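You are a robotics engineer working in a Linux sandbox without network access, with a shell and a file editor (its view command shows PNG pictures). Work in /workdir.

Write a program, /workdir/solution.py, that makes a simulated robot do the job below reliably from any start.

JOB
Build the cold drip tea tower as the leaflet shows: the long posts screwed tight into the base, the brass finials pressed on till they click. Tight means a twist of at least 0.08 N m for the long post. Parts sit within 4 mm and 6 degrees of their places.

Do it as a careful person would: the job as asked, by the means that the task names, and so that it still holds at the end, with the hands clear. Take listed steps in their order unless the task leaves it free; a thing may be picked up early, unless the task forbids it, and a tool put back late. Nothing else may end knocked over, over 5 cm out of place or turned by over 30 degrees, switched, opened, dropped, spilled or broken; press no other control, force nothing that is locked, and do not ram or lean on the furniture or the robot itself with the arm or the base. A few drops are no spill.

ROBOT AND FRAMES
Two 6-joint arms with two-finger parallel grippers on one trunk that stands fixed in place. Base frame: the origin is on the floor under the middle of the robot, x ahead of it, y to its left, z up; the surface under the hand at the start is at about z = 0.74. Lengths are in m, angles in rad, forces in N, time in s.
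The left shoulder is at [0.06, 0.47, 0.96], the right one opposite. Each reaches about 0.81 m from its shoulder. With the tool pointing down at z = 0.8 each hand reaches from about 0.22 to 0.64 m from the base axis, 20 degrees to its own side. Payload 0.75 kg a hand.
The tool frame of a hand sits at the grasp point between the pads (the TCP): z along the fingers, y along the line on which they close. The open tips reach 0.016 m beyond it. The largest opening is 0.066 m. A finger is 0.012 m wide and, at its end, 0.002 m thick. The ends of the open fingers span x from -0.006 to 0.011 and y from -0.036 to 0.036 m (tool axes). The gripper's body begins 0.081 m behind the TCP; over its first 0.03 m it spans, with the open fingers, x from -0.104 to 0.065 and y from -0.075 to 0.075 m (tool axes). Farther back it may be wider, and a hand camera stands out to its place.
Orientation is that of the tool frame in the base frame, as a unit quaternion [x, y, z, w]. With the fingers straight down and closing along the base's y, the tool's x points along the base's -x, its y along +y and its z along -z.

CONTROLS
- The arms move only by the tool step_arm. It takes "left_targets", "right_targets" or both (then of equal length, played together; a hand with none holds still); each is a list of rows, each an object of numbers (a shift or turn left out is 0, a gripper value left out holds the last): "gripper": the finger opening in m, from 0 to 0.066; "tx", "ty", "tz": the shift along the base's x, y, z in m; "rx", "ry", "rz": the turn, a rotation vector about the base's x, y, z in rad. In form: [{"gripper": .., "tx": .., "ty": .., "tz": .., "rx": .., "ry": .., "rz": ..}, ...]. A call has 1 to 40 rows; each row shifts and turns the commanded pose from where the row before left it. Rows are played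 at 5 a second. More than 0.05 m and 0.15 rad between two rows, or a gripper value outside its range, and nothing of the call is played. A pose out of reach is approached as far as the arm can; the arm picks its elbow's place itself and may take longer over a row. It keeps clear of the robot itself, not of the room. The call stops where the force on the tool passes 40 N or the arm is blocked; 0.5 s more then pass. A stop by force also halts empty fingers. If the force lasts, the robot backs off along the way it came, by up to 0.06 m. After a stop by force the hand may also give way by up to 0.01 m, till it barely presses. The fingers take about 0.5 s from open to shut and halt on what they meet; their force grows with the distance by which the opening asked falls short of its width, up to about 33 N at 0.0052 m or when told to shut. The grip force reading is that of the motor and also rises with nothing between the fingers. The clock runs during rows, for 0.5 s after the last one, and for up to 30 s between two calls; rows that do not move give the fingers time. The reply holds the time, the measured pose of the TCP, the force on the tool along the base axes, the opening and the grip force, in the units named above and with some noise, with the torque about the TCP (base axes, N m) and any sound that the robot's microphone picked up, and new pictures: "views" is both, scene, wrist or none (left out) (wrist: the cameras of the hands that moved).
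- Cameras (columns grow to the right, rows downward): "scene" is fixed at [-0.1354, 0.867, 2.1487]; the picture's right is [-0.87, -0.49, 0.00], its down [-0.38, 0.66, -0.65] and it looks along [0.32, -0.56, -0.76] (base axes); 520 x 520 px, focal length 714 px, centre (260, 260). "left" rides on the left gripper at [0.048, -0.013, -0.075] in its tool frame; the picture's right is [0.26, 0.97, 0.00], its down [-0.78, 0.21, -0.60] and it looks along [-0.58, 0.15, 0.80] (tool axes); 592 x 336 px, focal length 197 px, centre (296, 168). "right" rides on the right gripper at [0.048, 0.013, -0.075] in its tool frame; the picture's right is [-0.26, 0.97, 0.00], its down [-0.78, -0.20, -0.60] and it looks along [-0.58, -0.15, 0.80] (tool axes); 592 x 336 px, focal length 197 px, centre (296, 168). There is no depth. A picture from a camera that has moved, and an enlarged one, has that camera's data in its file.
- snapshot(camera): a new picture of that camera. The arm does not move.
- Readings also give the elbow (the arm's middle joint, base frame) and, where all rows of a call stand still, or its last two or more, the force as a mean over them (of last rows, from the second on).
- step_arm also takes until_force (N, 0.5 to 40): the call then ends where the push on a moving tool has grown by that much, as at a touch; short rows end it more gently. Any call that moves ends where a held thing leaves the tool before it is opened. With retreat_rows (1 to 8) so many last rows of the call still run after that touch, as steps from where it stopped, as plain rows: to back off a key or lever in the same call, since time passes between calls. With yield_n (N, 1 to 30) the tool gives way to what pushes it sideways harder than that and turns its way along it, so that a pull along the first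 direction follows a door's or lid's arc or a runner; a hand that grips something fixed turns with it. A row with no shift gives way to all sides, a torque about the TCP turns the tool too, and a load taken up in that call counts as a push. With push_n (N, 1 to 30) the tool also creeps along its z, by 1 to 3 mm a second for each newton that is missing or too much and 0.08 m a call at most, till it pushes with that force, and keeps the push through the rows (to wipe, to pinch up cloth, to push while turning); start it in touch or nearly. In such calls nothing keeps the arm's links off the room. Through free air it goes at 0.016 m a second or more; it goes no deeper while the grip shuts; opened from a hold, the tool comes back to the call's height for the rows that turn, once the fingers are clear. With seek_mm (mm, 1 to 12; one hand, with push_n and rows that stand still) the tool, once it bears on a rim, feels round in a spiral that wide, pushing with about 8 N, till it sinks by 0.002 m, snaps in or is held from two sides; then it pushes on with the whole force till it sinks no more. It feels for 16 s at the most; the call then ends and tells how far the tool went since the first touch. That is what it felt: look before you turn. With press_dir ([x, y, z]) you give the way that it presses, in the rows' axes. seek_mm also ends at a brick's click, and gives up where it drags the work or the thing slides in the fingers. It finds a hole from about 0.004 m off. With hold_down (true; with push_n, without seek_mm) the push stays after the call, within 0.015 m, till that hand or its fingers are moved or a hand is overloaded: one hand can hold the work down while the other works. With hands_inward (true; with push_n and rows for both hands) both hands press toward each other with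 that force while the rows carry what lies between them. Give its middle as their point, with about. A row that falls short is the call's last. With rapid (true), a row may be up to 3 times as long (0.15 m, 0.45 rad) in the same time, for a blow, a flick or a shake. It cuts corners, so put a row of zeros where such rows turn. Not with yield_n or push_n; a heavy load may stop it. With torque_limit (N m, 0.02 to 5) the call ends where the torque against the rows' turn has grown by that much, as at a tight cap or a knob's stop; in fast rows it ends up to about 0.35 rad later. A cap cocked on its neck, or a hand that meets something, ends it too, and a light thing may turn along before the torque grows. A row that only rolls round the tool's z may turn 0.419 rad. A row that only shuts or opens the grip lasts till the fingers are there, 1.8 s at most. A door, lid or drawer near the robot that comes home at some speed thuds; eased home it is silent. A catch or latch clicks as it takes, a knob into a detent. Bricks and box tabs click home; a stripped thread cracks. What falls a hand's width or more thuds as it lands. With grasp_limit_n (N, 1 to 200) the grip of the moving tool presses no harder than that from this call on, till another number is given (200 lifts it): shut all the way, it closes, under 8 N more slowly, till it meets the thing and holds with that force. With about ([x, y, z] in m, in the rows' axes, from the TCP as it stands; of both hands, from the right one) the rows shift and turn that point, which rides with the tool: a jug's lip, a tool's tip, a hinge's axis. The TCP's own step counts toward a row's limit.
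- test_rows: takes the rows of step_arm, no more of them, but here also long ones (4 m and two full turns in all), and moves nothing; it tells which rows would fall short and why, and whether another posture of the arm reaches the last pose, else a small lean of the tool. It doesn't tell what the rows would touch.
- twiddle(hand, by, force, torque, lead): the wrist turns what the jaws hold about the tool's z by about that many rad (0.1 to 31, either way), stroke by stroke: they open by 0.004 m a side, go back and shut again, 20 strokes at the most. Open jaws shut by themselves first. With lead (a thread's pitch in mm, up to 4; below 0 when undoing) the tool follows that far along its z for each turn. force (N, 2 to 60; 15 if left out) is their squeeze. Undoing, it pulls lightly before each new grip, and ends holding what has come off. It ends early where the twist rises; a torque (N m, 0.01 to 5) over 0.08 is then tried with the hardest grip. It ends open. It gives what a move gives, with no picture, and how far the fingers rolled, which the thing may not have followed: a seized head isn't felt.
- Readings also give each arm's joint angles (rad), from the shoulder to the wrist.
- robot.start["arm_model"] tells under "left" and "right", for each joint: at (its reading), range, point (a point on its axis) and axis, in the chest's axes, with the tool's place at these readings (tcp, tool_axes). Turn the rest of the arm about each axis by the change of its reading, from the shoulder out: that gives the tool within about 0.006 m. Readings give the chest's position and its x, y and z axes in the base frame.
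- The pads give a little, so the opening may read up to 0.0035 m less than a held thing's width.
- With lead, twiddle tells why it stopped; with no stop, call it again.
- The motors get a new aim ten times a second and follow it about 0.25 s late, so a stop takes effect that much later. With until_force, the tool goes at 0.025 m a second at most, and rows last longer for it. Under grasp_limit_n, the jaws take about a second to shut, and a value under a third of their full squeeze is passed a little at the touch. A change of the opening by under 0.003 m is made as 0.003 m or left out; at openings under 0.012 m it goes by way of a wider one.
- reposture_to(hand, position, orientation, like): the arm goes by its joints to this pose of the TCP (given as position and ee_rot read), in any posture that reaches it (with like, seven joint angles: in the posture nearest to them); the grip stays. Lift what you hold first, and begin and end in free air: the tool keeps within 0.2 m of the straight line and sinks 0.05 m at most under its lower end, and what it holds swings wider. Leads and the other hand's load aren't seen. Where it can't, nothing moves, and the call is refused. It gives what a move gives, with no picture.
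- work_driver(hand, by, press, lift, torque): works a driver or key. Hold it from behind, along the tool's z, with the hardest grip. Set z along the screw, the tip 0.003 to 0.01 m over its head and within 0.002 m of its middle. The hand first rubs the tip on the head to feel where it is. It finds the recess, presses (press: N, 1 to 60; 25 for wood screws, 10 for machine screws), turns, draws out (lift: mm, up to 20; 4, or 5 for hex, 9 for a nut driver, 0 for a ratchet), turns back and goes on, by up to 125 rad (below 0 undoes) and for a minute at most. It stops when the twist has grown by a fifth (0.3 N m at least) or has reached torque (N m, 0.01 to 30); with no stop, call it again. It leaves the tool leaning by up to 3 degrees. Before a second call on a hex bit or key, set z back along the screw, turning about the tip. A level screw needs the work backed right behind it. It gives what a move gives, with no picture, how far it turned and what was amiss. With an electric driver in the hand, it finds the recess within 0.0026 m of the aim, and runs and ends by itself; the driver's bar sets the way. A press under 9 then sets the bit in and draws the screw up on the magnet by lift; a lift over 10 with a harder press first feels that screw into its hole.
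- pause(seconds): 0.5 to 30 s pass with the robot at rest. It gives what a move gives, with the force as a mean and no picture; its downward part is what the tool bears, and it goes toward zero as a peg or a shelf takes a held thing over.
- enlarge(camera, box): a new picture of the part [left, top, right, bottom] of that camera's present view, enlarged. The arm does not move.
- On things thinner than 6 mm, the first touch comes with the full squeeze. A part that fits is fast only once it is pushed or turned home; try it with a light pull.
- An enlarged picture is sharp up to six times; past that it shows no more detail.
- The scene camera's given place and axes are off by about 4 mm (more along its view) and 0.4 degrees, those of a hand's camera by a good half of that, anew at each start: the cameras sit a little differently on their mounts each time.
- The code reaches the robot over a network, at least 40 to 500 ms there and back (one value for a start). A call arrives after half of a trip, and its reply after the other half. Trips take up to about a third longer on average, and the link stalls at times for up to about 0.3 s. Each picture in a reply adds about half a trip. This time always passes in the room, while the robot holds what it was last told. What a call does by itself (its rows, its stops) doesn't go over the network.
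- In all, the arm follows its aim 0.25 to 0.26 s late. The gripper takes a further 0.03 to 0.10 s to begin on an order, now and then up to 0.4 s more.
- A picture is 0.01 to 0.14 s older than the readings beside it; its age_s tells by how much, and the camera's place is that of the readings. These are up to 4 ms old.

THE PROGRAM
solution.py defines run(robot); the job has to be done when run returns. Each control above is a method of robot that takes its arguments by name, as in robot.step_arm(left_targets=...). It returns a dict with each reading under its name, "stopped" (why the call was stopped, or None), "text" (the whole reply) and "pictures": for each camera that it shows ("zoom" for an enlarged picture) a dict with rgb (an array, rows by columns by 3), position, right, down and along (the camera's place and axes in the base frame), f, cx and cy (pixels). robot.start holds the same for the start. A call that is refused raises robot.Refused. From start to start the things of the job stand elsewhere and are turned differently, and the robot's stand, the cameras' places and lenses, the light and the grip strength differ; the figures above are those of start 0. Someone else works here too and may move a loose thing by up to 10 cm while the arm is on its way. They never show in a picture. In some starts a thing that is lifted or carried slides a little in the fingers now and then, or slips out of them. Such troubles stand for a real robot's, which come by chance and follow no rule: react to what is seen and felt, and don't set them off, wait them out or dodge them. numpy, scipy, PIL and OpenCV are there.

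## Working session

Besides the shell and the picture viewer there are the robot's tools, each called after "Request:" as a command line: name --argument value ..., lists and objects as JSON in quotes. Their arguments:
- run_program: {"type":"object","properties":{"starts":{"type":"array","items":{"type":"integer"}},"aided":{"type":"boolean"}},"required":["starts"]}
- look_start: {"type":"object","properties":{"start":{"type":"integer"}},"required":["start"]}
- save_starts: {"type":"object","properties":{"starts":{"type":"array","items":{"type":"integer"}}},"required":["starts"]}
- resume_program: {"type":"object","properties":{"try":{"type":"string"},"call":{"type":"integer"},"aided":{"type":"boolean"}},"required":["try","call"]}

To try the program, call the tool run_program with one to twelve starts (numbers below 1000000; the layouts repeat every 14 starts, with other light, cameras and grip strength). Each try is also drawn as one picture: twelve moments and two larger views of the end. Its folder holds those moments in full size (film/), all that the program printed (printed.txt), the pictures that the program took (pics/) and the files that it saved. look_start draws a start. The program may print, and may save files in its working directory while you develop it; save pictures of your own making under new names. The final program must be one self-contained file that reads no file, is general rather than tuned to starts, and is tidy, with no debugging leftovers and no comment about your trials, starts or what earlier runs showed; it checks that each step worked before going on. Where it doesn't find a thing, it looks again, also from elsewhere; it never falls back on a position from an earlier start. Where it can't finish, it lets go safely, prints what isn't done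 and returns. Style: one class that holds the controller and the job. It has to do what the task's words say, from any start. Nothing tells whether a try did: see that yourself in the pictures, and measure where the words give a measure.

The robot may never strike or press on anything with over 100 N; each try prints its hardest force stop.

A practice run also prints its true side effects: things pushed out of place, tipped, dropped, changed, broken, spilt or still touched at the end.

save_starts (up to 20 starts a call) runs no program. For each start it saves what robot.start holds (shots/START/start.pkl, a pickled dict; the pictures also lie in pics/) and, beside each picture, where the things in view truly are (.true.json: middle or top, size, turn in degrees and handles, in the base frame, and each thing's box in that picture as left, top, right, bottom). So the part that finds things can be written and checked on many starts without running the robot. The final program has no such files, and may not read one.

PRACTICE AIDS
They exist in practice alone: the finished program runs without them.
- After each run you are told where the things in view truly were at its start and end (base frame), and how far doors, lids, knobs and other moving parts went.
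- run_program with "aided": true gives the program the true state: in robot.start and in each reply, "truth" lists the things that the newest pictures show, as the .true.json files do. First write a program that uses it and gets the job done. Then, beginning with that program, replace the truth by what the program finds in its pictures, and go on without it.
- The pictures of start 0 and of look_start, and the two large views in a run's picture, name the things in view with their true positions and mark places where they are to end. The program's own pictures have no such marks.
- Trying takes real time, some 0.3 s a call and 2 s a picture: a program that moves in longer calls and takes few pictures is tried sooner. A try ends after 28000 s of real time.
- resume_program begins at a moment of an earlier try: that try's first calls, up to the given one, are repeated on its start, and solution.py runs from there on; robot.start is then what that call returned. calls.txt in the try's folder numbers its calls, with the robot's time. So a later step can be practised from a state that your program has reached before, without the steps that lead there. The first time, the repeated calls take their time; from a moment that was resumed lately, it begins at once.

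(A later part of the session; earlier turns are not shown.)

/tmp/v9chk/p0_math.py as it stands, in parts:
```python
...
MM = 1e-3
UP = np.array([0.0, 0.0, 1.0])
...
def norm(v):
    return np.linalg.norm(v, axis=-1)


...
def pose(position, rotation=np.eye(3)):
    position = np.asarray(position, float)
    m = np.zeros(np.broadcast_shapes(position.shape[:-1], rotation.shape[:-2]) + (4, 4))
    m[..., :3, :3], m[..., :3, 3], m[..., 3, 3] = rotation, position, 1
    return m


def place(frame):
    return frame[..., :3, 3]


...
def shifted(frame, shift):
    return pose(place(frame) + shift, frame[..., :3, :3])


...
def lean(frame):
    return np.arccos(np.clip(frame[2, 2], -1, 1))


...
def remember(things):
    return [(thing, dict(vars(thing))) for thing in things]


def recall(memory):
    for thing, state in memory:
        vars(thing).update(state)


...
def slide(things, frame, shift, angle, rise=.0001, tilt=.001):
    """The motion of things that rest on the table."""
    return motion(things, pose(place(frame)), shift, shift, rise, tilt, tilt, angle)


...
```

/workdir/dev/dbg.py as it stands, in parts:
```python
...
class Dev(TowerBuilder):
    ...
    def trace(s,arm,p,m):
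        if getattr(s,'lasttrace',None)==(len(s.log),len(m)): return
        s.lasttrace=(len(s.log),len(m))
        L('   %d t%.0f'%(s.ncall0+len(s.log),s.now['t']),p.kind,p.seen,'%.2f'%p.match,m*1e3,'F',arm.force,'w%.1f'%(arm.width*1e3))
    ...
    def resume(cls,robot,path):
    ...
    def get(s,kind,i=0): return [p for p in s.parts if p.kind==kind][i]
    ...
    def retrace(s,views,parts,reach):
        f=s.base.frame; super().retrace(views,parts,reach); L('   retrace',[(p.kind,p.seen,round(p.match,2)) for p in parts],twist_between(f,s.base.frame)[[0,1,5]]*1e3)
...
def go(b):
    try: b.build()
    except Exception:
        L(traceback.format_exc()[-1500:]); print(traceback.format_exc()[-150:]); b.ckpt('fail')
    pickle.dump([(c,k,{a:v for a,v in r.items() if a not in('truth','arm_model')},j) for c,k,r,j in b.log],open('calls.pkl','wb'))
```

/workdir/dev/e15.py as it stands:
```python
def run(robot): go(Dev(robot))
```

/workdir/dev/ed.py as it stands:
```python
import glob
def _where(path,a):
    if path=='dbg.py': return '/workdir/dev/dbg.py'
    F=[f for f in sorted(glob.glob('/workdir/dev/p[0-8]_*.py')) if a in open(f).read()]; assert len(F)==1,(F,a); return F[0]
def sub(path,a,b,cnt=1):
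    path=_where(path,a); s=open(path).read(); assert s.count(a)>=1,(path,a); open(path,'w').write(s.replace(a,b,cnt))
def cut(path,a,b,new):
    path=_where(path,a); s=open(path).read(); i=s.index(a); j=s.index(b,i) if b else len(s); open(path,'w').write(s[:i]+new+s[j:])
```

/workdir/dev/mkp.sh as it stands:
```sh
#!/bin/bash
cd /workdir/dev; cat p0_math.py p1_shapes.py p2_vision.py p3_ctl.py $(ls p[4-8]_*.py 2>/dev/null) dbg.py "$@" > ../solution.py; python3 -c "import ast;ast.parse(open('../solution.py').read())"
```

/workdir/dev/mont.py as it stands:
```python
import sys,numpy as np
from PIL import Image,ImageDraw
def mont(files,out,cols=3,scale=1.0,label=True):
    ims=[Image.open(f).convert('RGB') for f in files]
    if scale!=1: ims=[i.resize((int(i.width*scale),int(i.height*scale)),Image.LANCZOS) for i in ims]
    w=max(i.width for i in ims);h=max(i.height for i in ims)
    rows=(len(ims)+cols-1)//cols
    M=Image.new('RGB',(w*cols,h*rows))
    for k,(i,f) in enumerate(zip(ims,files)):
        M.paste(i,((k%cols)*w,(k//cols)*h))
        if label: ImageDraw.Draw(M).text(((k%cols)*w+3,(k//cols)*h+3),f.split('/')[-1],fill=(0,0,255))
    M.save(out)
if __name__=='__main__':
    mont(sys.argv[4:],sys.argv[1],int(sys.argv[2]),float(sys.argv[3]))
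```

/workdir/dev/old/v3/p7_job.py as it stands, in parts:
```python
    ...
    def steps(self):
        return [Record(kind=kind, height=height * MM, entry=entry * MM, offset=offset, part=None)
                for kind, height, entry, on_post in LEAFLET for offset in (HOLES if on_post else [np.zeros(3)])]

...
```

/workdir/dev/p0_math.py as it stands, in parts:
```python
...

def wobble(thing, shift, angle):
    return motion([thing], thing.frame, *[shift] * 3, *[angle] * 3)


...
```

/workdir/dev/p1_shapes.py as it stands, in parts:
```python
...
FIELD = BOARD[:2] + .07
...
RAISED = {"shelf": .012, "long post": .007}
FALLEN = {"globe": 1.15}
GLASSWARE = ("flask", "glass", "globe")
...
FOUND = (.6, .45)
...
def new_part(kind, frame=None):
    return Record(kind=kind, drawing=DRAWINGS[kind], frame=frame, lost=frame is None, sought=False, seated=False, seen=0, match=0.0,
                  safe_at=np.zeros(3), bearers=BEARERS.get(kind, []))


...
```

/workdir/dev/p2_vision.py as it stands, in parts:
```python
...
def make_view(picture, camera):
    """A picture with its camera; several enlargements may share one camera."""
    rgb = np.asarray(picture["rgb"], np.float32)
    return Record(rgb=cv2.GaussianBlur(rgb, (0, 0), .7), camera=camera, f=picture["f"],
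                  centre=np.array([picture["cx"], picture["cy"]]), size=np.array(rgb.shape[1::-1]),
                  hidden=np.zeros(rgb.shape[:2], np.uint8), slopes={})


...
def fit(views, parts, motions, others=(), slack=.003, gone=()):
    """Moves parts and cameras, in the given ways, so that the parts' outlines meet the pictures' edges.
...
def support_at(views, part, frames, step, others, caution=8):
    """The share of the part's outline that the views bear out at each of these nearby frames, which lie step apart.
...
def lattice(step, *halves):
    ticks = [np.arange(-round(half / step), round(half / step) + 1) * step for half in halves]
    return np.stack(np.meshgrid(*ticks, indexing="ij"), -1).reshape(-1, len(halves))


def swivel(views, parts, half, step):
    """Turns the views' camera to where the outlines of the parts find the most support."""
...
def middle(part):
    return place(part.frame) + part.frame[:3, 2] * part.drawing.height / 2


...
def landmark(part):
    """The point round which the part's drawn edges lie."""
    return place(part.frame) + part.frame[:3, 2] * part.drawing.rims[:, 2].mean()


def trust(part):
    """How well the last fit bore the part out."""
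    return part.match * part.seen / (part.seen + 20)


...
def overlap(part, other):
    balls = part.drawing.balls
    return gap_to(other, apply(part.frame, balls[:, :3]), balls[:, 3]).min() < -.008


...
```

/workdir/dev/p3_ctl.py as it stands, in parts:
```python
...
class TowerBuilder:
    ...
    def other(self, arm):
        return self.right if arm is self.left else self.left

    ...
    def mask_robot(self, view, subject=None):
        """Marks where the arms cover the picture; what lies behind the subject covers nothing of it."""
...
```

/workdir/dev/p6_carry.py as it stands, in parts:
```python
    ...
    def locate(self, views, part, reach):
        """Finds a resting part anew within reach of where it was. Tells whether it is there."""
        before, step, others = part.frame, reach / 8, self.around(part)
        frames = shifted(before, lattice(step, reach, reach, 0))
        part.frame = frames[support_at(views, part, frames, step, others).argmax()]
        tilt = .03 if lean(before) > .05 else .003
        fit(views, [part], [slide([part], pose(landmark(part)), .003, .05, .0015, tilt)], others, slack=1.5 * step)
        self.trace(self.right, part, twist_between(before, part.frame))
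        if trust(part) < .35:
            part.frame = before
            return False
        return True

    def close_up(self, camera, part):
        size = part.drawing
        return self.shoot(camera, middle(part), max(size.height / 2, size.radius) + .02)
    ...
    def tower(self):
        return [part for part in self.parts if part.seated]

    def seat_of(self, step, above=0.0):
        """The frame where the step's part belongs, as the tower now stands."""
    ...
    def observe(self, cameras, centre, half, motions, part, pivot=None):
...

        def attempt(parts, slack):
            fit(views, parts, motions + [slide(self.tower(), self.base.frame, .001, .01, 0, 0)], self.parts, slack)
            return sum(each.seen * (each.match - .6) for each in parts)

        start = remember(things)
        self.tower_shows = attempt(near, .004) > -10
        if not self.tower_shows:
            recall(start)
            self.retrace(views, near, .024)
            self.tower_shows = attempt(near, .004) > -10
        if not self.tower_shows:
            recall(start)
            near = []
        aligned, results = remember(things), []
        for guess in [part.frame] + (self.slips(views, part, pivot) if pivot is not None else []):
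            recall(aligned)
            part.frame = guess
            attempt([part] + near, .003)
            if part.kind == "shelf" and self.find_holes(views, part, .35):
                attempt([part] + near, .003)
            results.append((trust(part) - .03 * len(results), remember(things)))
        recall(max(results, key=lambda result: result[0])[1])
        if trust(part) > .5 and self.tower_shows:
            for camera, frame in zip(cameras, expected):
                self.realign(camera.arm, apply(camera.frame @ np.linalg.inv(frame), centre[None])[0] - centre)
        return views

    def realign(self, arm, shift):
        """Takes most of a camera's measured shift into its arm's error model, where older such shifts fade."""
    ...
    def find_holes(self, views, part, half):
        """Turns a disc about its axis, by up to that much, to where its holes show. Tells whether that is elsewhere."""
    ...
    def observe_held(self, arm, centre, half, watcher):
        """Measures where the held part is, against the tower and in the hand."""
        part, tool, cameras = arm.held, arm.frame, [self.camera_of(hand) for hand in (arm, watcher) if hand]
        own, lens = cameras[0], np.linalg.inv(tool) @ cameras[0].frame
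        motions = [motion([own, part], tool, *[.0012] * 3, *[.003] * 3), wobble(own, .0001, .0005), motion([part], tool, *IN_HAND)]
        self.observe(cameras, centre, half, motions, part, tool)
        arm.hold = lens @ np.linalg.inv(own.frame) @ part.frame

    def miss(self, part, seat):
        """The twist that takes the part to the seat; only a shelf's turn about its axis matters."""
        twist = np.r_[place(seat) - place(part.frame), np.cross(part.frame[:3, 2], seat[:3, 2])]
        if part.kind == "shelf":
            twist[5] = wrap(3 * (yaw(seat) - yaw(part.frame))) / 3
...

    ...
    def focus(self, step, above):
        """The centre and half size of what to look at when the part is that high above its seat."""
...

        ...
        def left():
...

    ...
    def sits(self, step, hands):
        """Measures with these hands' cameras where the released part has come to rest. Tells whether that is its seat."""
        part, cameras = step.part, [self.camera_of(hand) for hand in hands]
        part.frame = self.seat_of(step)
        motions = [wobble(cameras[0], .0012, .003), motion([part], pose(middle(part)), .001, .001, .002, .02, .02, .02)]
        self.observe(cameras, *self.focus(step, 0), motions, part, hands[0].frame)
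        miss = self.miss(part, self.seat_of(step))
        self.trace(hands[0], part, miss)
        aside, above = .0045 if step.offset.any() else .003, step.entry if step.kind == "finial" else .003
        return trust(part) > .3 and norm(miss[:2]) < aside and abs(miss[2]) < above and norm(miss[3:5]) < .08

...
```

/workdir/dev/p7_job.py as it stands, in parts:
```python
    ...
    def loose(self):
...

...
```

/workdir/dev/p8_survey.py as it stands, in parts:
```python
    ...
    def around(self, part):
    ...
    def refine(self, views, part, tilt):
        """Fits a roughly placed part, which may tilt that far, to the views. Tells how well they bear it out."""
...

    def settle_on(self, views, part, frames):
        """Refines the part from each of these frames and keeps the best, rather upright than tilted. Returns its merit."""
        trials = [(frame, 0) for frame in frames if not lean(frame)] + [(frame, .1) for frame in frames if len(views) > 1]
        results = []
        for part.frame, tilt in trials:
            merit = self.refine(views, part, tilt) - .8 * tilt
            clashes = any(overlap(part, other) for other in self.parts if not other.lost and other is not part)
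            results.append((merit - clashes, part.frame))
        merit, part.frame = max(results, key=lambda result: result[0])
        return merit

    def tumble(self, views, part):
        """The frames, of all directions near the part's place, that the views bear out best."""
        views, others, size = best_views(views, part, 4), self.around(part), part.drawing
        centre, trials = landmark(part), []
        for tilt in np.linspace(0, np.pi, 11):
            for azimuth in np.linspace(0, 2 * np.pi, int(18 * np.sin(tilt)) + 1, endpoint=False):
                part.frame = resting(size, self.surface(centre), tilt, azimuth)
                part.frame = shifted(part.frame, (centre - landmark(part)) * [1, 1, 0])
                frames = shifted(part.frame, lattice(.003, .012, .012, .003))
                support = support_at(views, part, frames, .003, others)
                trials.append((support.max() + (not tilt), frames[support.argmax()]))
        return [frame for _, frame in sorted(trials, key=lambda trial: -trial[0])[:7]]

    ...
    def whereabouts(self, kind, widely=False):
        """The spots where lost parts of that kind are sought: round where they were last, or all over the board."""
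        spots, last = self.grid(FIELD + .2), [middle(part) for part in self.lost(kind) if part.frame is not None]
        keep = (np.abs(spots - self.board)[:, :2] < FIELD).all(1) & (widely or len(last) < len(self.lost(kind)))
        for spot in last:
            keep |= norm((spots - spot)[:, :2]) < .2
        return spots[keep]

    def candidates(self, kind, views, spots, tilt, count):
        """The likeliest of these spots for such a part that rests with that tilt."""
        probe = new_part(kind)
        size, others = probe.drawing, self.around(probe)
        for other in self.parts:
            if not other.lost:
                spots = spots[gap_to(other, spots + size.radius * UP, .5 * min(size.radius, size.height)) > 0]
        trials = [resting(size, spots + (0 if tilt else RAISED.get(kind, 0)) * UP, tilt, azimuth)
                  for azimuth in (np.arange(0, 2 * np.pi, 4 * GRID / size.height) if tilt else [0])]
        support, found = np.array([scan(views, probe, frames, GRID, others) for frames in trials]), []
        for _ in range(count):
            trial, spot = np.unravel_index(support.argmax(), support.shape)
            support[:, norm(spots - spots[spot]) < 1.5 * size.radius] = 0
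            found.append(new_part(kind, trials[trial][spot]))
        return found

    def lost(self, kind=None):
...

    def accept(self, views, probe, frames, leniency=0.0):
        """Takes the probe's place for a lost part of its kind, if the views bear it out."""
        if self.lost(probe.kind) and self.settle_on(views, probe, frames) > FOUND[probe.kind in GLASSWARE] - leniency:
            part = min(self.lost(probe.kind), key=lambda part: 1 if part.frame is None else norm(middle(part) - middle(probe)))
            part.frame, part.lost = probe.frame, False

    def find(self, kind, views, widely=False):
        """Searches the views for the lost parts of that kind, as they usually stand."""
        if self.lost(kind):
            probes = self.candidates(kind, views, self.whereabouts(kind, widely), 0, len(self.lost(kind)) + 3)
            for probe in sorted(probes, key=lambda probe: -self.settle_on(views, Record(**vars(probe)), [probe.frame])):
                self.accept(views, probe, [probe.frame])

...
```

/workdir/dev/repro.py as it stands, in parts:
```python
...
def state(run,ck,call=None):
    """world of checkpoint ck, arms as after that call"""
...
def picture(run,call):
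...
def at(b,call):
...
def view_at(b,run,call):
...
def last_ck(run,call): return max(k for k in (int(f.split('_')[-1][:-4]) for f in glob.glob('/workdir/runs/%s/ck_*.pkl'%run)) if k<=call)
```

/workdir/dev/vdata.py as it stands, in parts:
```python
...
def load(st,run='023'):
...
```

```bash
cd /workdir/dev; cat > /tmp/fix3.py <<'E'
import sys; sys.path.insert(0,'/workdir/dev')
from ed import *
sub('','FALLEN = {"globe": 1.15}','FALLEN = {"globe": .83}')
sub('','''            clashes = any(overlap(part, other) for other in self.parts if not other.lost and other is not part)
            results.append((merit - clashes, part.frame))''','''            results.append((merit - self.clashes(part), part.frame))''')
sub('','''    def settle_on(self''','''    def clashes(self, part):
        return any(overlap(part, other) for other in self.parts if not other.lost and other is not part)

    def settle_on(self''')
sub('','''        for _ in range(count):
            trial, spot''','''        for _ in range(3 * count):
            trial, spot''')
sub('','''            found.append(new_part(kind, trials[trial][spot]))
        return found''','''            found.append(new_part(kind, trials[trial][spot]))
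        return sorted(found, key=self.clashes)[:count]''')
sub('','''        return spots[keep]
''','''        return spots[keep & (spots[:, 0] < self.board[0] + FIELD[0])]
''')
cut('','    def accept(self','    def find(self, kind','''    def accept(self, views, probe, frames, leniency=0.0):
        """Takes the probe's place for a lost part of its kind, if the views bear it out.

        Faint glassware will do only where it has not been seen yet or has been sought in vain.
        """
        if self.lost(probe.kind):
            merit = self.settle_on(views, probe, frames) + leniency
            part = min(self.lost(probe.kind), key=lambda part: 1 if part.frame is None else norm(middle(part) - middle(probe)))
            if merit > FOUND[part.kind in GLASSWARE and (part.frame is None or part.sought)]:
                part.frame, part.lost = probe.frame, False

''')
E
python3 /tmp/fix3.py; cd ..; sed -n '/== plan lid/,$p' runs/033_start90/log.txt | cut -c1-200; sed -n '/== plan/,+8p' runs/033_start86/log.txt | head -14 | cut -c1-200; grep -n -B14 -A12 "SETBACK 317" runs/033_start89/log.txt | cut -c1-200; grep -n -B8 -A12 "SETBACK 924" runs/033_start93/log.txt | cut -c1-200
```

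```text
== plan lid : lid [512.5 173.  749.6] left cost 2.8 tilt 0.80>0.80 cpu 0.4 t1732 final
   1031 t1740 lid 74 0.93 [ 0.4  0.1  1.2  0.7  1.1 -0. ] F [1.7 3.  1.1] w66.1
   1033 t1741 lid 64 0.89 [-0.1  0.2  0.1  1.3 -0.4 -0.5] F [2.  3.6 0.4] w66.1
   1035 t1744 lid 64 0.89 [ 0.1  0.3  0.4 -2.3  6.4 -9.5] F [-3.3  1.2  1.6] w34.6
   1045 t1770 lid 105 0.84 [ -1.3   0.5 -27.2  19.   15.5  -0. ] F [-0.3 -0.8 -0.8] w18.6
   1048 t1772 lid 101 0.84 [ -0.4  -1.3 -18.3   8.2   5.2  -0. ] F [ 3.3 -3.2  1.8] w18.6
   1051 t1773 lid 102 0.89 [ -0.9  -0.3 -12.1  14.9   9.   -0. ] F [ 4.2 -4.   1.7] w18.6
   1054 t1775 lid 103 0.79 [-0.2  0.6 -6.6 17.1  0.6 -0. ] F [ 2.5 -4.2  1.3] w18.6
   1055 t1777 lid 103 0.79 [2.2] F [ 2.5 -4.7  0.9] w18.6
   1056 t1778 lid 103 0.79 [0.7] F [ 3.8 -3.7  1.8] w18.6
   1060 t1781 lid 134 0.87 [ 2.8 -2.4  0.6  2.  -0.4  0. ] F [ 2.7 -2.6  2.6] w34.6
!  does not sit 1060
   1065 t1787 lid 158 0.61 [ 7.1  1.1 -0.7  6.8 -7.9  0. ] F [-0.3  0.4 -1.3] w65.7
!  does not sit 1065
!! SETBACK 1065 t1787 lid the lid does not sit in its place
== plan lid : lid [ 426.8    5.7 1080.7] left cost 2.7 tilt 0.80>0.80 cpu 0.4 t1790 final
   1073 t1805 lid 73 0.84 [ 3.4  2.1 -0.1  1.  -2.1  1.8] F [ 0.8  1.8 -0.9] w66.1
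   1075 t1807 lid 64 0.78 [-0.2 -0.1 -0.2  1.7  0.1 -2.8] F [0.3 0.5 0.3] w66.1
   1077 t1810 lid 64 0.78 [ 0.3  0.4 -0.1  2.4 -2.4 -2.1] F [-3.1  2.8 -1. ] w34.6
   1085 t1828 lid 80 0.78 [  0.5   0.3 -22.8 -10.2  -0.9   0. ] F [-0.2  0.4  0.3] w18.2
   1088 t1830 lid 81 0.73 [ -2.7   0.9 -20.2  12.5 -13.3   0. ] F [ 1.8 -4.8  1.9] w18.2
   1091 t1831 lid 76 0.74 [  0.9  -1.3 -13.3   5.6   8.4  -0. ] F [ 2.5 -4.3  2. ] w18.2
   1094 t1832 lid 76 0.79 [ 0.3 -2.5 -7.1 -4.  18.7  0. ] F [ 2.1 -4.2  1.5] w18.2
   1097 t1834 lid 76 0.72 [ -0.8  -1.5  -2.4  -9.8 -16.5   0. ] F [-2.6  3.9 -1.9] w18.2
   1100 t1836 lid 71 0.80 [  0.4   2.  -15.4   8.   15.   -0. ] F [-0.6  0.7 -2.3] w18.2
   1103 t1837 lid 74 0.84 [ 1.4 -0.9 -7.7  8.3  8.3 -0. ] F [ 1.6 -3.  -0.1] w18.2
   1106 t1839 lid 78 0.78 [ -1.1  -1.   -2.3 -13.1  -8.5   0. ] F [-2.5  3.3 -2. ] w18.2
   1107 t1840 lid 78 0.78 [7.7] F [ 2.6 -4.5  3.1] w18.2
   1108 t1842 lid 78 0.78 [5.5] F [0.9 0.6 5.7] w18.2
   1109 t1843 lid 78 0.78 [2.5] F [-1.  -0.3  9.3] w18.2
   1110 t1844 lid 78 0.78 [0.5] F [-1.1  1.6  8.4] w18.2
   1114 t1848 lid 121 0.83 [ 1.8 -1.7 -0.6 -1.7 -1.5  0. ] F [ 2.  -3.5  1.1] w35.0
   truth  lid [] est mid [ 431.6    6.9 1096.1] z0 1080.6 lean [ 1.5 -1.7]
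   truth  base [] est mid [433.    5.9 761. ] z0 750.0 lean [0.6 1.5]
CKPT 1116 lid True cpu 191 wall 2794 mem 331 t 1847.5
== plan long post : lid [624.5 -30.6 750. ] right cost 10.4 tilt 0.80>0.80 cpu 9.5 t140 [344.8 -70.2 750. ]
   68 t188 lid 88 0.48 [-4.6 -1.2  3.3 -1.3 -1.7  0.1] F [1.1 1.3 0.1] w35.1
   72 t192 lid 88 0.47 [-1.7 -1.3  0.8  1.2 -0.1  0.5] F [ 2.5  3.3 -0.5] w35.1
   77 t198 lid 88 0.47 [ -2.6   1.4  -4.7   1.6 -11.6  -1.2] F [-3.8 -4.1  1.2] w35.1
!! SETBACK 78 t200 long post the lid is not between the fingers
!  search 94 t226 ['lid']
   found lid (array([635. , -28.8, 765.4]), array([   0.,    0., 1000.])) 107 t261
== plan long post : lid [635.  -28.8 749.9] right cost 13.5 tilt 0.88>0.88 cpu 1.7 t261 [344.8 -70.2 750. ]
   113 t285 lid 90 0.72 [ 1.9 -0.3  0.7 -0.6 -3.1 -0. ] F [ 1.   1.4 -0.2] w35.9
== plan long post : long post [ 614.5 -140.4  756.8] right cost 1.1 tilt 0.72>0.72 cpu 15.0 t311 final
   134 t332 long post 143 0.98 [ 1.1 -0.   0.4  0.1 -0.2  0. ] F [-2.  -3.7  0.2] w35.1
   137 t334 long post 141 0.97 [ 0.2 -0.1  0.3 -0.3 -0.6 -0.2] F [-3.8 -3.   0.2] w35.1
   142 t342 long post 141 0.97 [-1.9  1.4 -2.7 -3.7 -7.3 -4. ] F [-2.  -2.6 -0.1] w35.1
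   150 t358 long post 140 0.97 [ -0.    1.1 -32.    3.9   0.3  -0. ] F [-0.6 -0.6  0.7] w17.4
82-      stroke 1.05 off 2.5 y -0.5 tilt 0.40 w 17.8 ff 10.2 Tz 0.11 F [-5.7  3.1  0.8] holder [ 0.2  0.2 25.2]
83-   truth  long post [] est mid [553.   62.3 838. ] z0 759.0 lean [0. 0.]
84-   truth  base [] est mid [487.1  60.1 761. ] z0 750.0 lean [1.2 0.6]
85-CKPT 293 long post True cpu 64 wall 1122 mem 318 t 663.2
86-== plan long post : long post [615.  -91.4 756.9] right cost 1.3 tilt 0.72>0.72 cpu 5.2 t663 final
87-   298 t679 long post 140 0.96 [1.3 1.  0.5 1.3 0.  0. ] F [ 0.9 -0.3 -0.8] w35.0
88-   300 t681 long post 142 0.95 [-0.   0.2  0.1  0.6 -1.5 -0.4] F [-3.5 -2.3  1.3] w35.0
89-   302 t686 long post 142 0.95 [-0.2 -0.3 -0.1  2.2 -1.5 -0.9] F [-4.  -3.1  0.8] w35.0
90-   retrace [('base', 151, np.float64(0.75)), ('long post', 160, np.float64(0.88))] [  0.    3.  -45.5]
91-   313 t711 long post 166 0.84 [ -1.6   0.7 -28.7   2.9  -2.9   0. ] F [ 0.4  0.7 -0.4] w17.2
92-   retrace [('base', 151, np.float64(0.75)), ('long post', 160, np.float64(0.88))] [  1.    1.5 -22.7]
93-   315 t711 long post 150 0.91 [ -1.6   0.9 -31.7   4.8  -4.4   0. ] F [ 0.4  0.7 -0.4] w17.2
94-   retrace [('base', 151, np.float64(0.75)), ('long post', 160, np.float64(0.88))] [  1.    1.5 -22.7]
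95-   317 t711 long post 153 0.87 [ -1.3   0.9 -30.6   4.9  -4.1   0. ] F [ 0.4  0.7 -0.4] w17.2
96:!! SETBACK 317 t711 long post the long post can't be aimed at its place
97-   retrace [('base', 151, np.float64(0.75)), ('long post', 160, np.float64(0.88))] [0. 0. 0.]
98-   retrace [('base', 151, np.float64(0.75)), ('long post', 160, np.float64(0.88))] [ 4.   0.  22.7]
99-   338 t780 long post 160 0.88 [ -0.2   1.4 -32.2  -2.2  -0.3   0. ] F [-2.3 -2.6 -0.5] w17.2
100-   341 t784 long post 151 0.89 [ -0.5   1.9 -13.9   3.2  -2.    0. ] F [0.  0.2 1.1] w17.2
101-   344 t787 long post 152 0.89 [ 0.  -0.8 -5.1 -5.7 -2.2  0. ] F [-0.4 -0.3  0.8] w17.2
102-   345 t791 long post 152 0.89 [-0.6] F [-1.4 -2.   1.6] w17.2
103-   349 t795 long post 217 0.92 [-0.1  0.7 -1.4  2.5 -8.1  0. ] F [ 3.4  3.5 -0.3] w35.2
104-   363 t829 long post 122 0.98 [ 0.   5.1  2.1  0.9 35.4] F [ 0.4 -1.3 -0.5] w33.7
105-      stroke 2.27 off 0.7 y -0.3 tilt 0.56 w 17.6 ff 9.7 Tz 0.12 F [-8.4  5.9  6.1] holder [ 5.4  4.6 16. ]
106-   369 t845 long post 124 0.98 [ 2.3  4.6  1.8  0.6 34.8] F [-0.7  1.9 -0.8] w34.8
107-      stroke 2.27 off 1.2 y -0.1 tilt 0.56 w 17.6 ff 9.5 Tz 0.1 F [-6.5  4.1  4.2] holder [ 3.4  4.9 17.2]
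108-   375 t861 long post 124 0.98 [ 4.5  4.3  1.7  1.7 36.3] F [-1.2  0.3 -0.2] w34.8
284-   907 t1694 finial 77 0.84 [-0.3 -0.1  0.2 -0.3 11.   0. ] F [ 0.3 -0.9 -1.6] w36.5
285-   truth  finial [] est mid [ 449.2  116.3 1010.8] z0 997.8 lean [-11.   -0.3]
286-   truth  base [] est mid [483.8  60.  760.9] z0 749.9 lean [0.8 0.2]
287-CKPT 909 finial True cpu 248 wall 2590 mem 330 t 1693.8
288-== plan finial : finial [693.1 210.7 750.5] left cost 9.9 tilt 0.62>0.56 cpu 11.9 t1694 [341.2 -51.6 761.4]
289-   914 t1714 finial 51 0.92 [ 4.2  0.1  3.4 -1.8 -2.5  7.4] F [ 0.1  0.  -0.2] w65.9
290-   918 t1717 finial 51 0.94 [-0.1  0.1  0.5 -0.  -0.1 -0.3] F [0.2 0.  0.3] w65.9
291-   920 t1721 finial 51 0.94 [-0.1  0.3  0.4 -0.1 -4.3  5.1] F [-5.3  2.8  0.9] w36.5
292:!! SETBACK 924 t1732 finial the left arm finds no free way
293-!! SETBACK 927 t1749 finial the left arm finds no free way
294-== plan finial : finial [341.8 -51.2 761.4] right cost 0.9 tilt 0.69>0.88 cpu 0.5 t1792 final
295-   943 t1799 finial 39 0.87 [ -0.8   1.2  -2.9 -38.5 -22.2  -0.5] F [0.4 1.  0. ] w37.0
296-   946 t1802 finial 38 0.87 [-0.   0.2 -0.6 -7.1 -4.1  0.8] F [ 2.6  2.4 -2.2] w37.0
297-   950 t1808 finial 38 0.87 [ 0.4 -0.  -0.8  1.2  1.7  3.9] F [ 2.2  2.2 -2.4] w37.0
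298-   959 t1833 finial 31 0.97 [  1.6   2.1 -25.2   7.5  -2.6   0. ] F [ 0.1  0.1 -1. ] w21.3
299-   962 t1836 finial 34 0.79 [  1.1  -0.2 -16.5  -6.5   2.4   0. ] F [ 0.1 -0.3  1.1] w21.3
300-   965 t1838 finial 36 0.81 [ -0.    0.6 -10.9  -3.6   2.6   0. ] F [0.1 0.1 0.7] w21.3
301-   968 t1839 finial 35 0.80 [ -0.3   0.1  -4.9 -15.4   2.7   0. ] F [0.8 0.9 0.6] w21.3
302-   969 t1842 finial 35 0.80 [4.4] F [0.9 1.1 1. ] w21.3
303-   970 t1843 finial 35 0.80 [1.7] F [-0.6 -0.6  3.4] w21.3
304-   971 t1844 finial 35 0.80 [ 6.  -1.4 -0.7 -0.5  4.5 14.4 -6.8] F [ 1.4  1.1 10.6] w21.3
```

```bash
cd /workdir; python3 - <<'E'
import pickle,subprocess,glob
m=pickle.load(open('looks/033_start86/files.pkl','rb')); f=[m[k][:-4]+'png' for k in (68,72,113)]
g=sorted(glob.glob('runs/033_start89/d0317*'))
print(g)
subprocess.run(['python3','dev/mont.py','/tmp/m.png','3','1']+f+g)
E
```

```text
['runs/033_start89/d0317_005_leftset.png', 'runs/033_start89/d0317_006_rightset.png', 'runs/033_start89/d0317_007_leftset.png']
```

View /tmp/m.png

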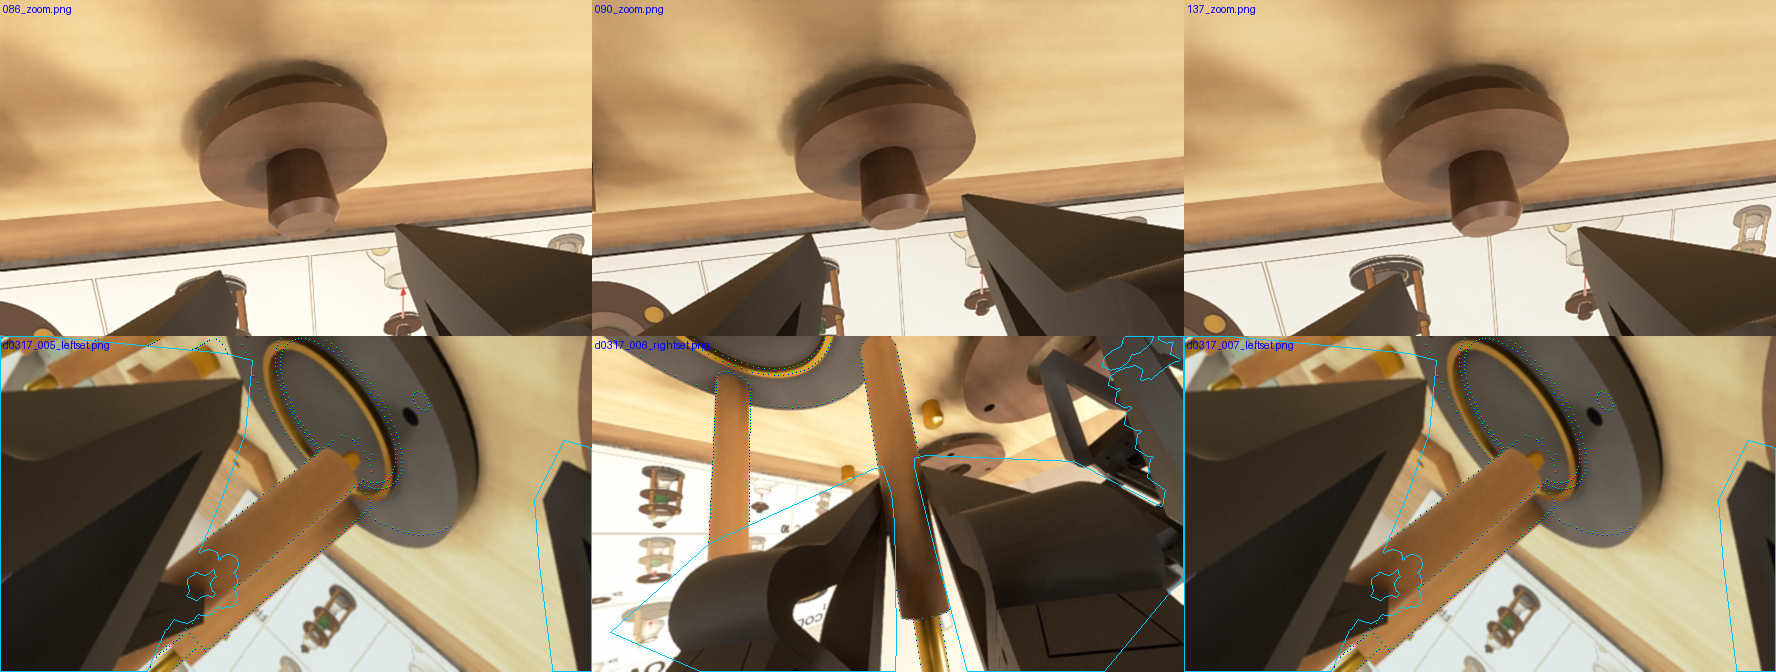

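```bash
cd /workdir/dev; cat > /tmp/fix4.py <<'E'
import sys; sys.path.insert(0,'/workdir/dev')
from ed import *
sub('','''def wobble(thing''','''def best_of(things, trial, options, enough=np.inf):
    """Tries the options on the things, each afresh, till one has enough merit. Keeps the best outcome and returns its merit."""
    start, outcomes = remember(things), []
    for option in options:
        recall(start)
        outcomes.append((trial(option), remember(things)))
        if outcomes[-1][0] > enough:
            break
    merit, memory = max(outcomes, key=lambda outcome: outcome[0])
    recall(memory)
    return merit


def wobble(thing''')
cut('','        frames = shifted(before, lattice(step, reach, reach, 0))','        self.trace(self.right, part','''        tilt = .03 if lean(before) > .05 else .003

        def attempt(rise):
            frames = shifted(before, lattice(step, reach, reach, 0) + rise * UP)
            part.frame = frames[support_at(views, part, frames, step, others).argmax()]
            fit(views, [part], [slide([part], pose(landmark(part)), .003, .05, .0015, tilt)], others, slack=1.5 * step)
            return part.match - 20 * abs(rise)

        best_of([part], attempt, (0, -.003, .003, -.006, .006), enough=.75)
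''')
cut('','        def attempt(parts, slack):','        if trust(part) > .5 and self.tower_shows:','''        def attempt(parts, slack):
            fit(views, parts, motions + [slide(self.tower(), self.base.frame, .001, .01, 0, 0)], self.parts, slack)
            return (sum(each.seen * each.match for each in parts) + 22) / (sum(each.seen for each in parts) + 20)

        def align(strayed):
            for view in strayed:
                swivel([view], [part] + near, .045, .0075)
            return attempt(near, .004)

        def measure(guess):
            part.frame, handicap = guess
            attempt([part] + near, .003)
            if part.kind == "shelf" and self.find_holes(views, part, .35):
                attempt([part] + near, .003)
            return trust(part) - handicap

        start = remember(things)
        self.tower_shows = best_of(things, align, ([], views[1:]), enough=.77) > .6
        if not self.tower_shows:
            recall(start)
            self.retrace(views, near, .024)
            self.tower_shows = align([]) > .6
        if not self.tower_shows:
            recall(start)
            near = []
        slips = [] if pivot is None else self.slips(views, part, pivot)
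        best_of(things, measure, zip([part.frame] + slips, (0, .03, .06)))
''')
cut('','''        results = []
        for part.frame, tilt in trials:''','    def tumble(','''
        def attempt(trial):
            part.frame, tilt = trial
            return self.refine(views, part, tilt) - .8 * tilt - self.clashes(part)

        return best_of([part], attempt, trials)

''')
sub('','aside, above = .0045 if step.offset.any() else .003,','aside, above = .005 if step.offset.any() or step.kind == "lid" else .003,')
E
python3 /tmp/fix4.py; cat > t_r10.py <<'E'
exec(open('/workdir/dev/repro.py').read())
import re
def old(b,views,part,reach):
    before, step, others = part.frame, reach / 8, b.around(part)
    frames = shifted(before, lattice(step, reach, reach, 0))
    part.frame = frames[support_at(views, part, frames, step, others).argmax()]
    fit(views, [part], [slide([part], pose(landmark(part)), .003, .05, .0015, .03 if lean(before) > .05 else .003)], others, slack=1.5 * step)
for run in sorted(os.path.basename(r) for r in glob.glob('/workdir/runs/033_start*')):
    LL=open('/workdir/runs/%s/log.txt'%run).read().split('\n')
    for i,l in enumerate(LL[:-2]):
        pm=re.match(r'== plan .*?: ([a-z ]+) \[(.*?)\]',l); m=pm and re.match(r'\s+(\d+) t\d+ ([a-z ]+) (\d+) ([\d.]+) \[',LL[i+1])
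        if not m or float(m.group(4))>.77: continue
        k=int(m.group(1)); b=state(run,last_ck(run,k),k); pos=np.array([float(x) for x in pm.group(2).split()])*1e-3
        part=min([p for p in b.parts if p.kind==pm.group(1)],key=lambda p:norm(place(p.frame)-pos)); part.frame=pose(pos,part.frame[:3,:3])
        v=view_at(b,run,k); f=part.frame; old(b,[v],part,.012); o='old %.2f %s'%(part.match,(place(part.frame)-pos)*1e3); part.frame=f
        b.trace=lambda *a:None; t=time.process_time(); ok=b.locate([v],part,.012); print(run,k,part.kind,o,'new %.2f'%part.match,(place(part.frame)-pos)*1e3,ok,'%.1f s'%(time.process_time()-t))
E
python3 t_r10.py; cat t_r5.py | head -30
```

```text
033_start84 560 glass old 0.53 [-1.2 -1.6 -0.1] new 0.53 [-1.2 -1.6 -0.1] True 0.2 s
033_start84 664 short post old 0.76 [-1.8  1.7 -1.5] new 0.76 [-1.8  1.7 -1.5] True 0.0 s
033_start84 890 lid old 0.66 [1.7 0.6 2.5] new 0.66 [1.7 0.6 2.5] True 0.1 s
033_start85 613 shelf old 0.75 [0.8 0.9 0.5] new 0.75 [0.8 0.9 0.5] True 0.1 s
033_start85 653 glass old 0.69 [-1.3  0.3 -0.5] new 0.69 [-1.3  0.3 -0.5] True 0.2 s
033_start85 836 finial old 0.75 [-0.  -2.1  0.5] new 0.75 [-0.  -2.1  0.5] True 0.1 s
033_start86 68 lid old 0.50 [-4.6 -1.1  3.3] new 0.74 [1.9 0.3 0.5] True 0.1 s
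033_start86 113 lid old 0.73 [ 1.9 -0.3  0.7] new 0.73 [ 1.9 -0.3  0.7] True 0.1 s
033_start86 828 glass old 0.75 [0.8 1.2 0.9] new 0.75 [0.8 1.2 0.9] True 0.0 s
033_start87 87 lid old 0.51 [-6.2 -1.5  2.3] new 0.70 [-0.4 -0.1 -0.2] True 0.1 s
033_start87 737 glass old 0.76 [-0.6  0.2 -2.8] new 0.76 [-0.6  0.2 -2.8] True 0.0 s
033_start88 628 glass old 0.77 [0.2 1.8 0.1] new 0.77 [0.2 1.8 0.1] True 0.0 s
033_start88 819 shelf old 0.70 [-1.1 -0.3 -1. ] new 0.70 [-1.1 -0.3 -1. ] True 0.1 s
033_start89 694 glass old 0.68 [2.9 2.5 0.1] new 0.68 [2.9 2.5 0.1] True 0.2 s
033_start89 1019 globe old 0.16 [ -3.4 -10.6   1. ] new 0.16 [0. 0. 0.] False 0.2 s
033_start89 1080 globe old 0.13 [ 11.8 -10.4   0.4] new 0.13 [0. 0. 0.] False 0.1 s
033_start89 1284 globe old 0.14 [ 3.1  3.  -0.6] new 0.14 [0. 0. 0.] False 0.2 s
033_start90 590 flask old 0.07 [ 2.5 11.7  0.2] new 0.07 [0. 0. 0.] False 0.1 s
033_start90 659 shelf old 0.74 [0.9 0.7 1.1] new 0.74 [0.9 0.7 1.1] True 0.1 s
033_start90 694 glass old 0.70 [ 1.   1.8 -0.8] new 0.70 [ 1.   1.8 -0.8] True 0.2 s
033_start91 68 lid old 0.07 [-3.4 -0.1 -1.9] new 0.07 [0. 0. 0.] False 0.1 s
033_start91 837 shelf old 0.75 [ 0.6  0.4 -0.1] new 0.75 [ 0.6  0.4 -0.1] True 0.0 s
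033_start91 873 glass old 0.71 [ 0.8  0.  -0. ] new 0.71 [ 0.8  0.  -0. ] True 0.2 s
033_start91 1022 shelf old 0.72 [-0.3  0.2 -0.1] new 0.72 [-0.3  0.2 -0.1] True 0.1 s
033_start91 1072 finial old 0.74 [ 0.  -1.4  0.2] new 0.74 [ 0.  -1.4  0.2] True 0.1 s
033_start92 68 lid old 0.75 [-1.5 -0.5 -2.3] new 0.75 [-1.5 -0.5 -2.3] True 0.1 s
033_start92 684 glass old 0.14 [7.4 4.3 1. ] new 0.14 [0. 0. 0.] False 0.1 s
033_start92 707 glass old 0.67 [ 1.5 -0.4  2. ] new 0.67 [ 1.5 -0.4  2. ] True 0.2 s
033_start92 743 short post old 0.73 [4.4 3.4 0.3] new 0.85 [ 3.  -0.6  3.1] True 0.1 s
033_start93 617 shelf old 0.75 [0.5 2.2 2.1] new 0.75 [0.5 2.2 2.1] True 0.1 s
033_start93 659 glass old 0.75 [ 0.4  1.3 -1.1] new 0.75 [ 0.4  1.3 -1.1] True 0.0 s
exec(open('/workdir/dev/repro.py').read())
for R in sorted(glob.glob('/workdir/runs/02[89]_start*')):
    run=os.path.basename(R)
    if not os.path.exists('/workdir/looks/%s/files.pkl'%run): continue
    s=int(run.split('start')[1])
    st=pickle.load(open('/workdir/shots/0/start.pkl','rb'))
    d=json.load(open(R+'/pics/000_scene.json')); d['rgb']=np.array(Image.open(R+'/pics/000_scene.png').convert('RGB')); st['pictures']['scene']=d
    b=Dev(Record(start=st)); b.C=pickle.load(open(R+'/calls.pkl','rb'))
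    k=[i+1 for i,c in enumerate(b.C) if c[0]=='enlarge'][0]
    V=[overview_at(b,run,k)]; out=[]
    given=b.scene.frame
    for p in b.candidates('base',V,b.whereabouts('base'),0,4):
        b.scene.frame=given
        m=b.settle_on(V,p,[p.frame])
        a=np.zeros(6)
        out.append('%.2f>%.2f (%.0f)'%(m,trust(p),a[-1-3]*12))
    cks=sorted(int(f.split('_')[-1][:-4]) for f in glob.glob(R+'/ck_*.pkl'))
    w=pickle.load(open(R+'/ck_%d.pkl'%cks[0],'rb')) if cks else dict(scene=b.scene)
    print(run,out,'calibrated shift',(place(w['scene'].frame)-place(given))@given[:3,:3]*1e3,flush=True)
```

```bash
cd /workdir/dev; cat e17.py; ls ../runs/033_start89/ck*; cat > t_r11.py <<'E'
exec(open('/workdir/dev/repro.py').read())
run='033_start89'; b=state(run,293,302); arm=b.right; step=b.steps[1]
part=min([p for p in b.loose() if p.kind=='long post'],key=lambda p:norm(place(p.frame)-[.615,-.091,.757])); part.frame=shifted(part.frame,np.array([1.3,1.2,.6])*MM)
at(b,303); print([ (k+1,b.C[k][0],b.C[k][1].get('camera'),b.C[k][1].get('grasp_limit_n')) for k in range(300,318)])
arm.held,arm.hold=part,np.linalg.inv(arm.frame)@part.frame
at(b,311); q=iter((312,313))
def shoot(camera,*a):
    k=next(q); v=make_view(picture(run,k),camera); b.mask_robot(v,a[0]); return v
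b.shoot=shoot; centre,half=b.focus(step,.035); t=time.process_time(); b.observe_held(arm,centre,half,b.left)
print(b.tower_shows,trust(part),[(p.kind,p.seen,p.match) for p in b.tower()],b.miss(part,b.seat_of(step,step.entry))*1e3,b.left.bias*1e3,time.process_time()-t)
E
python3 t_r11.py
```

```text
def run(robot):
    b=Dev(robot); b.prepare(); out=[]
    for kind,els in (('globe',(.08,.08,.3,.3,.6,1.0)),('flask',(.1,.4,.7)),('lid',(.15,.4))):
        p=b.get(kind); arm=min(b.arms,key=lambda a:norm(a.shoulder-middle(p)))
        for k,el in enumerate(els):
            if b.look_from(arm,middle(p),.17,el,(0,1.57)[k%2],[b.other(arm).joints],room=.03):
                v=b.close_up(b.camera_of(arm),p); v.tag=kind; v.rgb=v.rgb.astype(np.float16); out.append(v)
        b.park(arm)
    T=b.call('snapshot',camera='scene')['truth']
    pickle.dump((b.parts,b.fixtures,out,T),open('G.pkl','wb'))
../runs/033_start89/ck_1014.pkl
../runs/033_start89/ck_1419.pkl
../runs/033_start89/ck_293.pkl
../runs/033_start89/ck_459.pkl
../runs/033_start89/ck_617.pkl
../runs/033_start89/ck_63.pkl
../runs/033_start89/ck_653.pkl
../runs/033_start89/ck_689.pkl
../runs/033_start89/ck_738.pkl
../runs/033_start89/ck_779.pkl
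../runs/033_start89/ck_822.pkl
../runs/033_start89/ck_857.pkl
../runs/033_start89/ck_897.pkl
../runs/033_start89/ck_935.pkl
../runs/033_start89/ck_975.pkl
[(301, 'step_arm', None, None), (302, 'step_arm', None, None), (303, 'step_arm', None, 200), (304, 'step_arm', None, None), (305, 'step_arm', None, None), (306, 'reposture_to', None, None), (307, 'step_arm', None, None), (308, 'reposture_to', None, None), (309, 'step_arm', None, None), (310, 'reposture_to', None, None), (311, 'step_arm', None, None), (312, 'enlarge', 'right', None), (313, 'enlarge', 'left', None), (314, 'enlarge', 'right', None), (315, 'enlarge', 'left', None), (316, 'enlarge', 'right', None), (317, 'enlarge', 'left', None), (318, 'reposture_to', None, None)]
True 0.7732558139534884 [('base', 310, np.float64(0.9548387096774194)), ('long post', 176, np.float64(0.9772727272727273))] [ -0.    1.1 -30.3  -2.9  -6.7   0. ] [-0.7  0.   0.4] 0.73245304
```

```bash
cd /workdir/dev; cat > e18.py <<'E'
def run(robot): go(Dev.resume(robot,'/workdir/runs/033_start89/ck_1014.pkl'))
E
bash mkp.sh e18.py
```

```text
(no output)
```

Request:
resume_program --try "033_start89" --call 1014

```text
start 89: the program ran to its end; ended at 2464 s after 127 calls; force stops 0; side effects: none; picture: runs/034_start89/film.png
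truly, at the start (base frame, m): ring shelf middle [0.57, 0.365, 0.767], turned -90.0 degrees; ring shelf middle [0.39, 0.265, 0.767], turned -90.0 degrees; short post middle [0.52, -0.09, 0.802], turned -90.0 degrees; short post middle [0.52, -0.16, 0.802], turned -90.0 degrees; short post middle [0.52, -0.23, 0.802], turned -90.0 degrees; tea flask middle [0.33, 0.047, 0.795], turned -110.0 degrees; leaf glass middle [0.514, -0.321, 0.786], turned -82.0 degrees; water globe middle [0.379, -0.169, 0.813], turned -97.0 degrees; globe lid middle [0.35, -0.067, 0.765], turned -142.0 degrees; long post middle [0.615, -0.09, 0.836], turned 90.0 degrees; brass finial middle [0.664, 0.212, 0.763], turned 111.0 degrees; long post middle [0.615, -0.16, 0.836], turned 90.0 degrees; brass finial middle [0.502, 0.23, 0.763], turned 72.0 degrees; long post middle [0.615, -0.23, 0.836], turned 90.0 degrees; brass finial middle [0.574, 0.247, 0.763], turned -56.0 degrees; tower base middle [0.485, 0.06, 0.761], turned -90.0 degrees
truly, at the end (base frame, m): ring shelf middle [0.486, 0.064, 0.898], turned -88.0 degrees; ring shelf middle [0.486, 0.063, 0.993], turned -88.0 degrees; short post middle [0.455, 0.006, 0.956], turned -81.0 degrees; short post middle [0.451, 0.12, 0.956], turned -101.0 degrees; tea flask middle [0.486, 0.064, 0.813], turned -139.0 degrees; leaf glass middle [0.487, 0.064, 0.909], turned -90.0 degrees; water globe middle [0.485, 0.063, 1.025], turned -129.0 degrees; globe lid middle [0.485, 0.064, 1.096], turned -149.0 degrees; long post middle [0.451, 0.121, 0.838], turned 153.0 degrees; brass finial middle [0.455, 0.006, 1.011], turned 85.0 degrees; long post middle [0.455, 0.006, 0.838], turned 119.0 degrees; brass finial middle [0.552, 0.066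, 1.011], turned 92.0 degrees; long post middle [0.552, 0.067, 0.838], turned 92.0 degrees; brass finial middle [0.451, 0.12, 1.011], turned -73.0 degrees
Setback: the globe is not where it was.
The tower is built.
```

```bash
cd /workdir; cut -c1-190 runs/034_start89/log.txt; tail -1 runs/033_start8[4-9]/log.txt | cut -c1-150; uptime; ps aux --sort=-%cpu | head -5 | cut -c1-200
```

```text
== plan globe : globe [ 379.1 -169.7  749.9] left cost 2.1 tilt 0.72>0.72 cpu 1.0 t2143 final
   1019 t2151 globe 90 0.26 [ 1.2  3.4  2.9 -0.2  1.5 -0. ] F [-0.2  0.4 -0.1] w66.0
!! SETBACK 1019 t2151 globe the globe is not where it was
!  search 1034 t2185 ['globe']
   found globe (array([ 459.6, -205.2,  795.3]), array([-431.9,  613.5,  661.2])) 1053 t2273
== plan globe : globe [ 486.8 -243.8  753.7] right cost 2.8 tilt 0.37>1.17 cpu 0.7 t2273 final
   1057 t2291 globe 90 1.00 [ 2.   0.6 -2.3  3.4 -0.1  5.4] F [ 0.5  0.7 -0.4] w66.0
   1059 t2294 globe 90 1.00 [0.2 0.1 0.1 1.7 1.1 0.4] F [-0.6 -0.4  2. ] w66.0
   1064 t2303 globe 90 1.00 [ 0.5  0.   0.4  2.9 -4.7 -0. ] F [1.6 1.  0.2] w66.0
   1073 t2327 globe 110 0.87 [  -5.   -17.2  -43.2 -147.8   49.7    0. ] F [ 0.7  0.4 -1.8] w46.4
   1076 t2332 globe 125 0.88 [ -1.7   2.4 -11.9  20.   -1.6   0. ] F [-3.6 -4.2 -3.9] w46.4
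   1079 t2337 globe 113 0.93 [ 0.  -0.  -3.7 14.2 -7.8  0. ] F [ 5.3  4.5 -1.3] w46.4
   1080 t2342 globe 113 0.93 [2.3] F [ 5.8  4.4 -1.3] w46.4
   1081 t2344 globe 113 0.93 [2.2] F [ 3.8  3.2 -0.4] w46.4
   1082 t2345 globe 113 0.93 [2.] F [-1.7 -0.3  4.1] w46.4
   1083 t2347 globe 113 0.93 [2.2] F [ 2.5  4.4 10.5] w46.6
   1086 t2349 globe 106 0.87 [-6.1  4.8  1.4 58.7 38.6 -0. ] F [-4.7 -3.1 -3.5] w46.6
   1089 t2355 globe 131 0.84 [ -0.5   2.2  -5.9   8.1 -19.2   0. ] F [ 2.1  1.1 -3.5] w46.6
   1092 t2360 globe 127 0.83 [-0.7 -0.4 -6.6 -5.9 -3.6  0. ] F [6.3 4.4 0.1] w46.6
   1093 t2365 globe 127 0.83 [3.6] F [ 5.9  5.7 -0.4] w46.6
   1094 t2367 globe 127 0.83 [1.8] F [4.7 4.5 0.2] w46.6
   1095 t2368 globe 127 0.83 [1.4] F [-0.2  1.4  2.1] w46.6
   1099 t2373 globe 191 1.00 [ 1.1  0.  -0.1  0.2  2.4 -0. ] F [4.  4.2 2. ] w65.6
   truth  globe [] est mid [ 485.9   61.6 1025.1] z0 962.1 lean [-2.4  0.2]
   truth  base [] est mid [486.7  62.2 761. ] z0 750.0 lean [1.2 0.6]
CKPT 1101 globe True cpu 110 wall 2683 mem 269 t 2372.7
== plan lid : lid [350.3 -67.9 749.8] left cost 2.8 tilt 0.64>0.64 cpu 0.6 t2373 final
   1106 t2387 lid 84 0.74 [ 0.6  0.6  0.7 -0.5 -0.2  0. ] F [ 1.3  0.9 -0.4] w65.6
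   1108 t2389 lid 83 0.76 [-0.3 -0.  -0.  -0.6  0.5 -0.1] F [ 0.8  1.5 -1.2] w65.6
   1110 t2394 lid 83 0.76 [ 0.4  0.  -0.1  9.6 -2.4  1.7] F [-1.4  3.   0.5] w34.8
   1120 t2423 lid 117 0.71 [ -0.6   0.8 -28.9  -1.5  10.1   0. ] F [ 0.7 -0.6 -0.3] w18.5
   1123 t2427 lid 113 0.73 [  0.1  -0.8 -17.8  -1.7   7.6   0. ] F [ 4.2 -3.2  1.9] w18.5
   1126 t2431 lid 118 0.81 [  1.1   0.6 -12.6   5.3   5.6  -0. ] F [ 3.4 -3.5  2.5] w18.5
   1129 t2434 lid 113 0.76 [ 0.7  0.6 -6.2  6.6  6.9 -0. ] F [ 3.7 -3.7  2.7] w18.5
   1130 t2438 lid 113 0.76 [2.5] F [ 3.7 -3.4  1.9] w18.5
   1131 t2439 lid 113 0.76 [0.6] F [ 3.6 -4.9  2.4] w18.5
   1135 t2444 lid 145 0.85 [ 0.9 -0.8 -0.9  0.7 -0.1  0. ] F [ 2.5 -1.9  1.4] w35.4
   truth  lid [] est mid [ 485.3   62.7 1096.4] z0 1080.9 lean [0.1 0.7]
   truth  base [] est mid [486.7  62.6 761. ] z0 750.0 lean [1.2 0.6]
CKPT 1137 lid True cpu 115 wall 2740 mem 269 t 2443.5
 03:32:33 up 16:15,  0 users,  load average: 0.00, 0.05, 0.09
USER       PID %CPU %MEM    VSZ   RSS TTY      STAT START   TIME COMMAND
root         1  0.4  0.3  66872 15048 ?        S<Ll Dec25   4:43 /process_api --firecracker-init --addr 0.0.0.0:2024 --max-ws-buffer-size 32768 --block-local-connections --log-vsock-port 5002 --contro
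root      9992  0.4  0.0      0     0 ?        I    Dec25   3:34 [kdamond.0]
root        51  0.1  0.0      0     0 ?        S    Dec25   1:20 [kswapd0]tail: option used in invalid context -- 1
```

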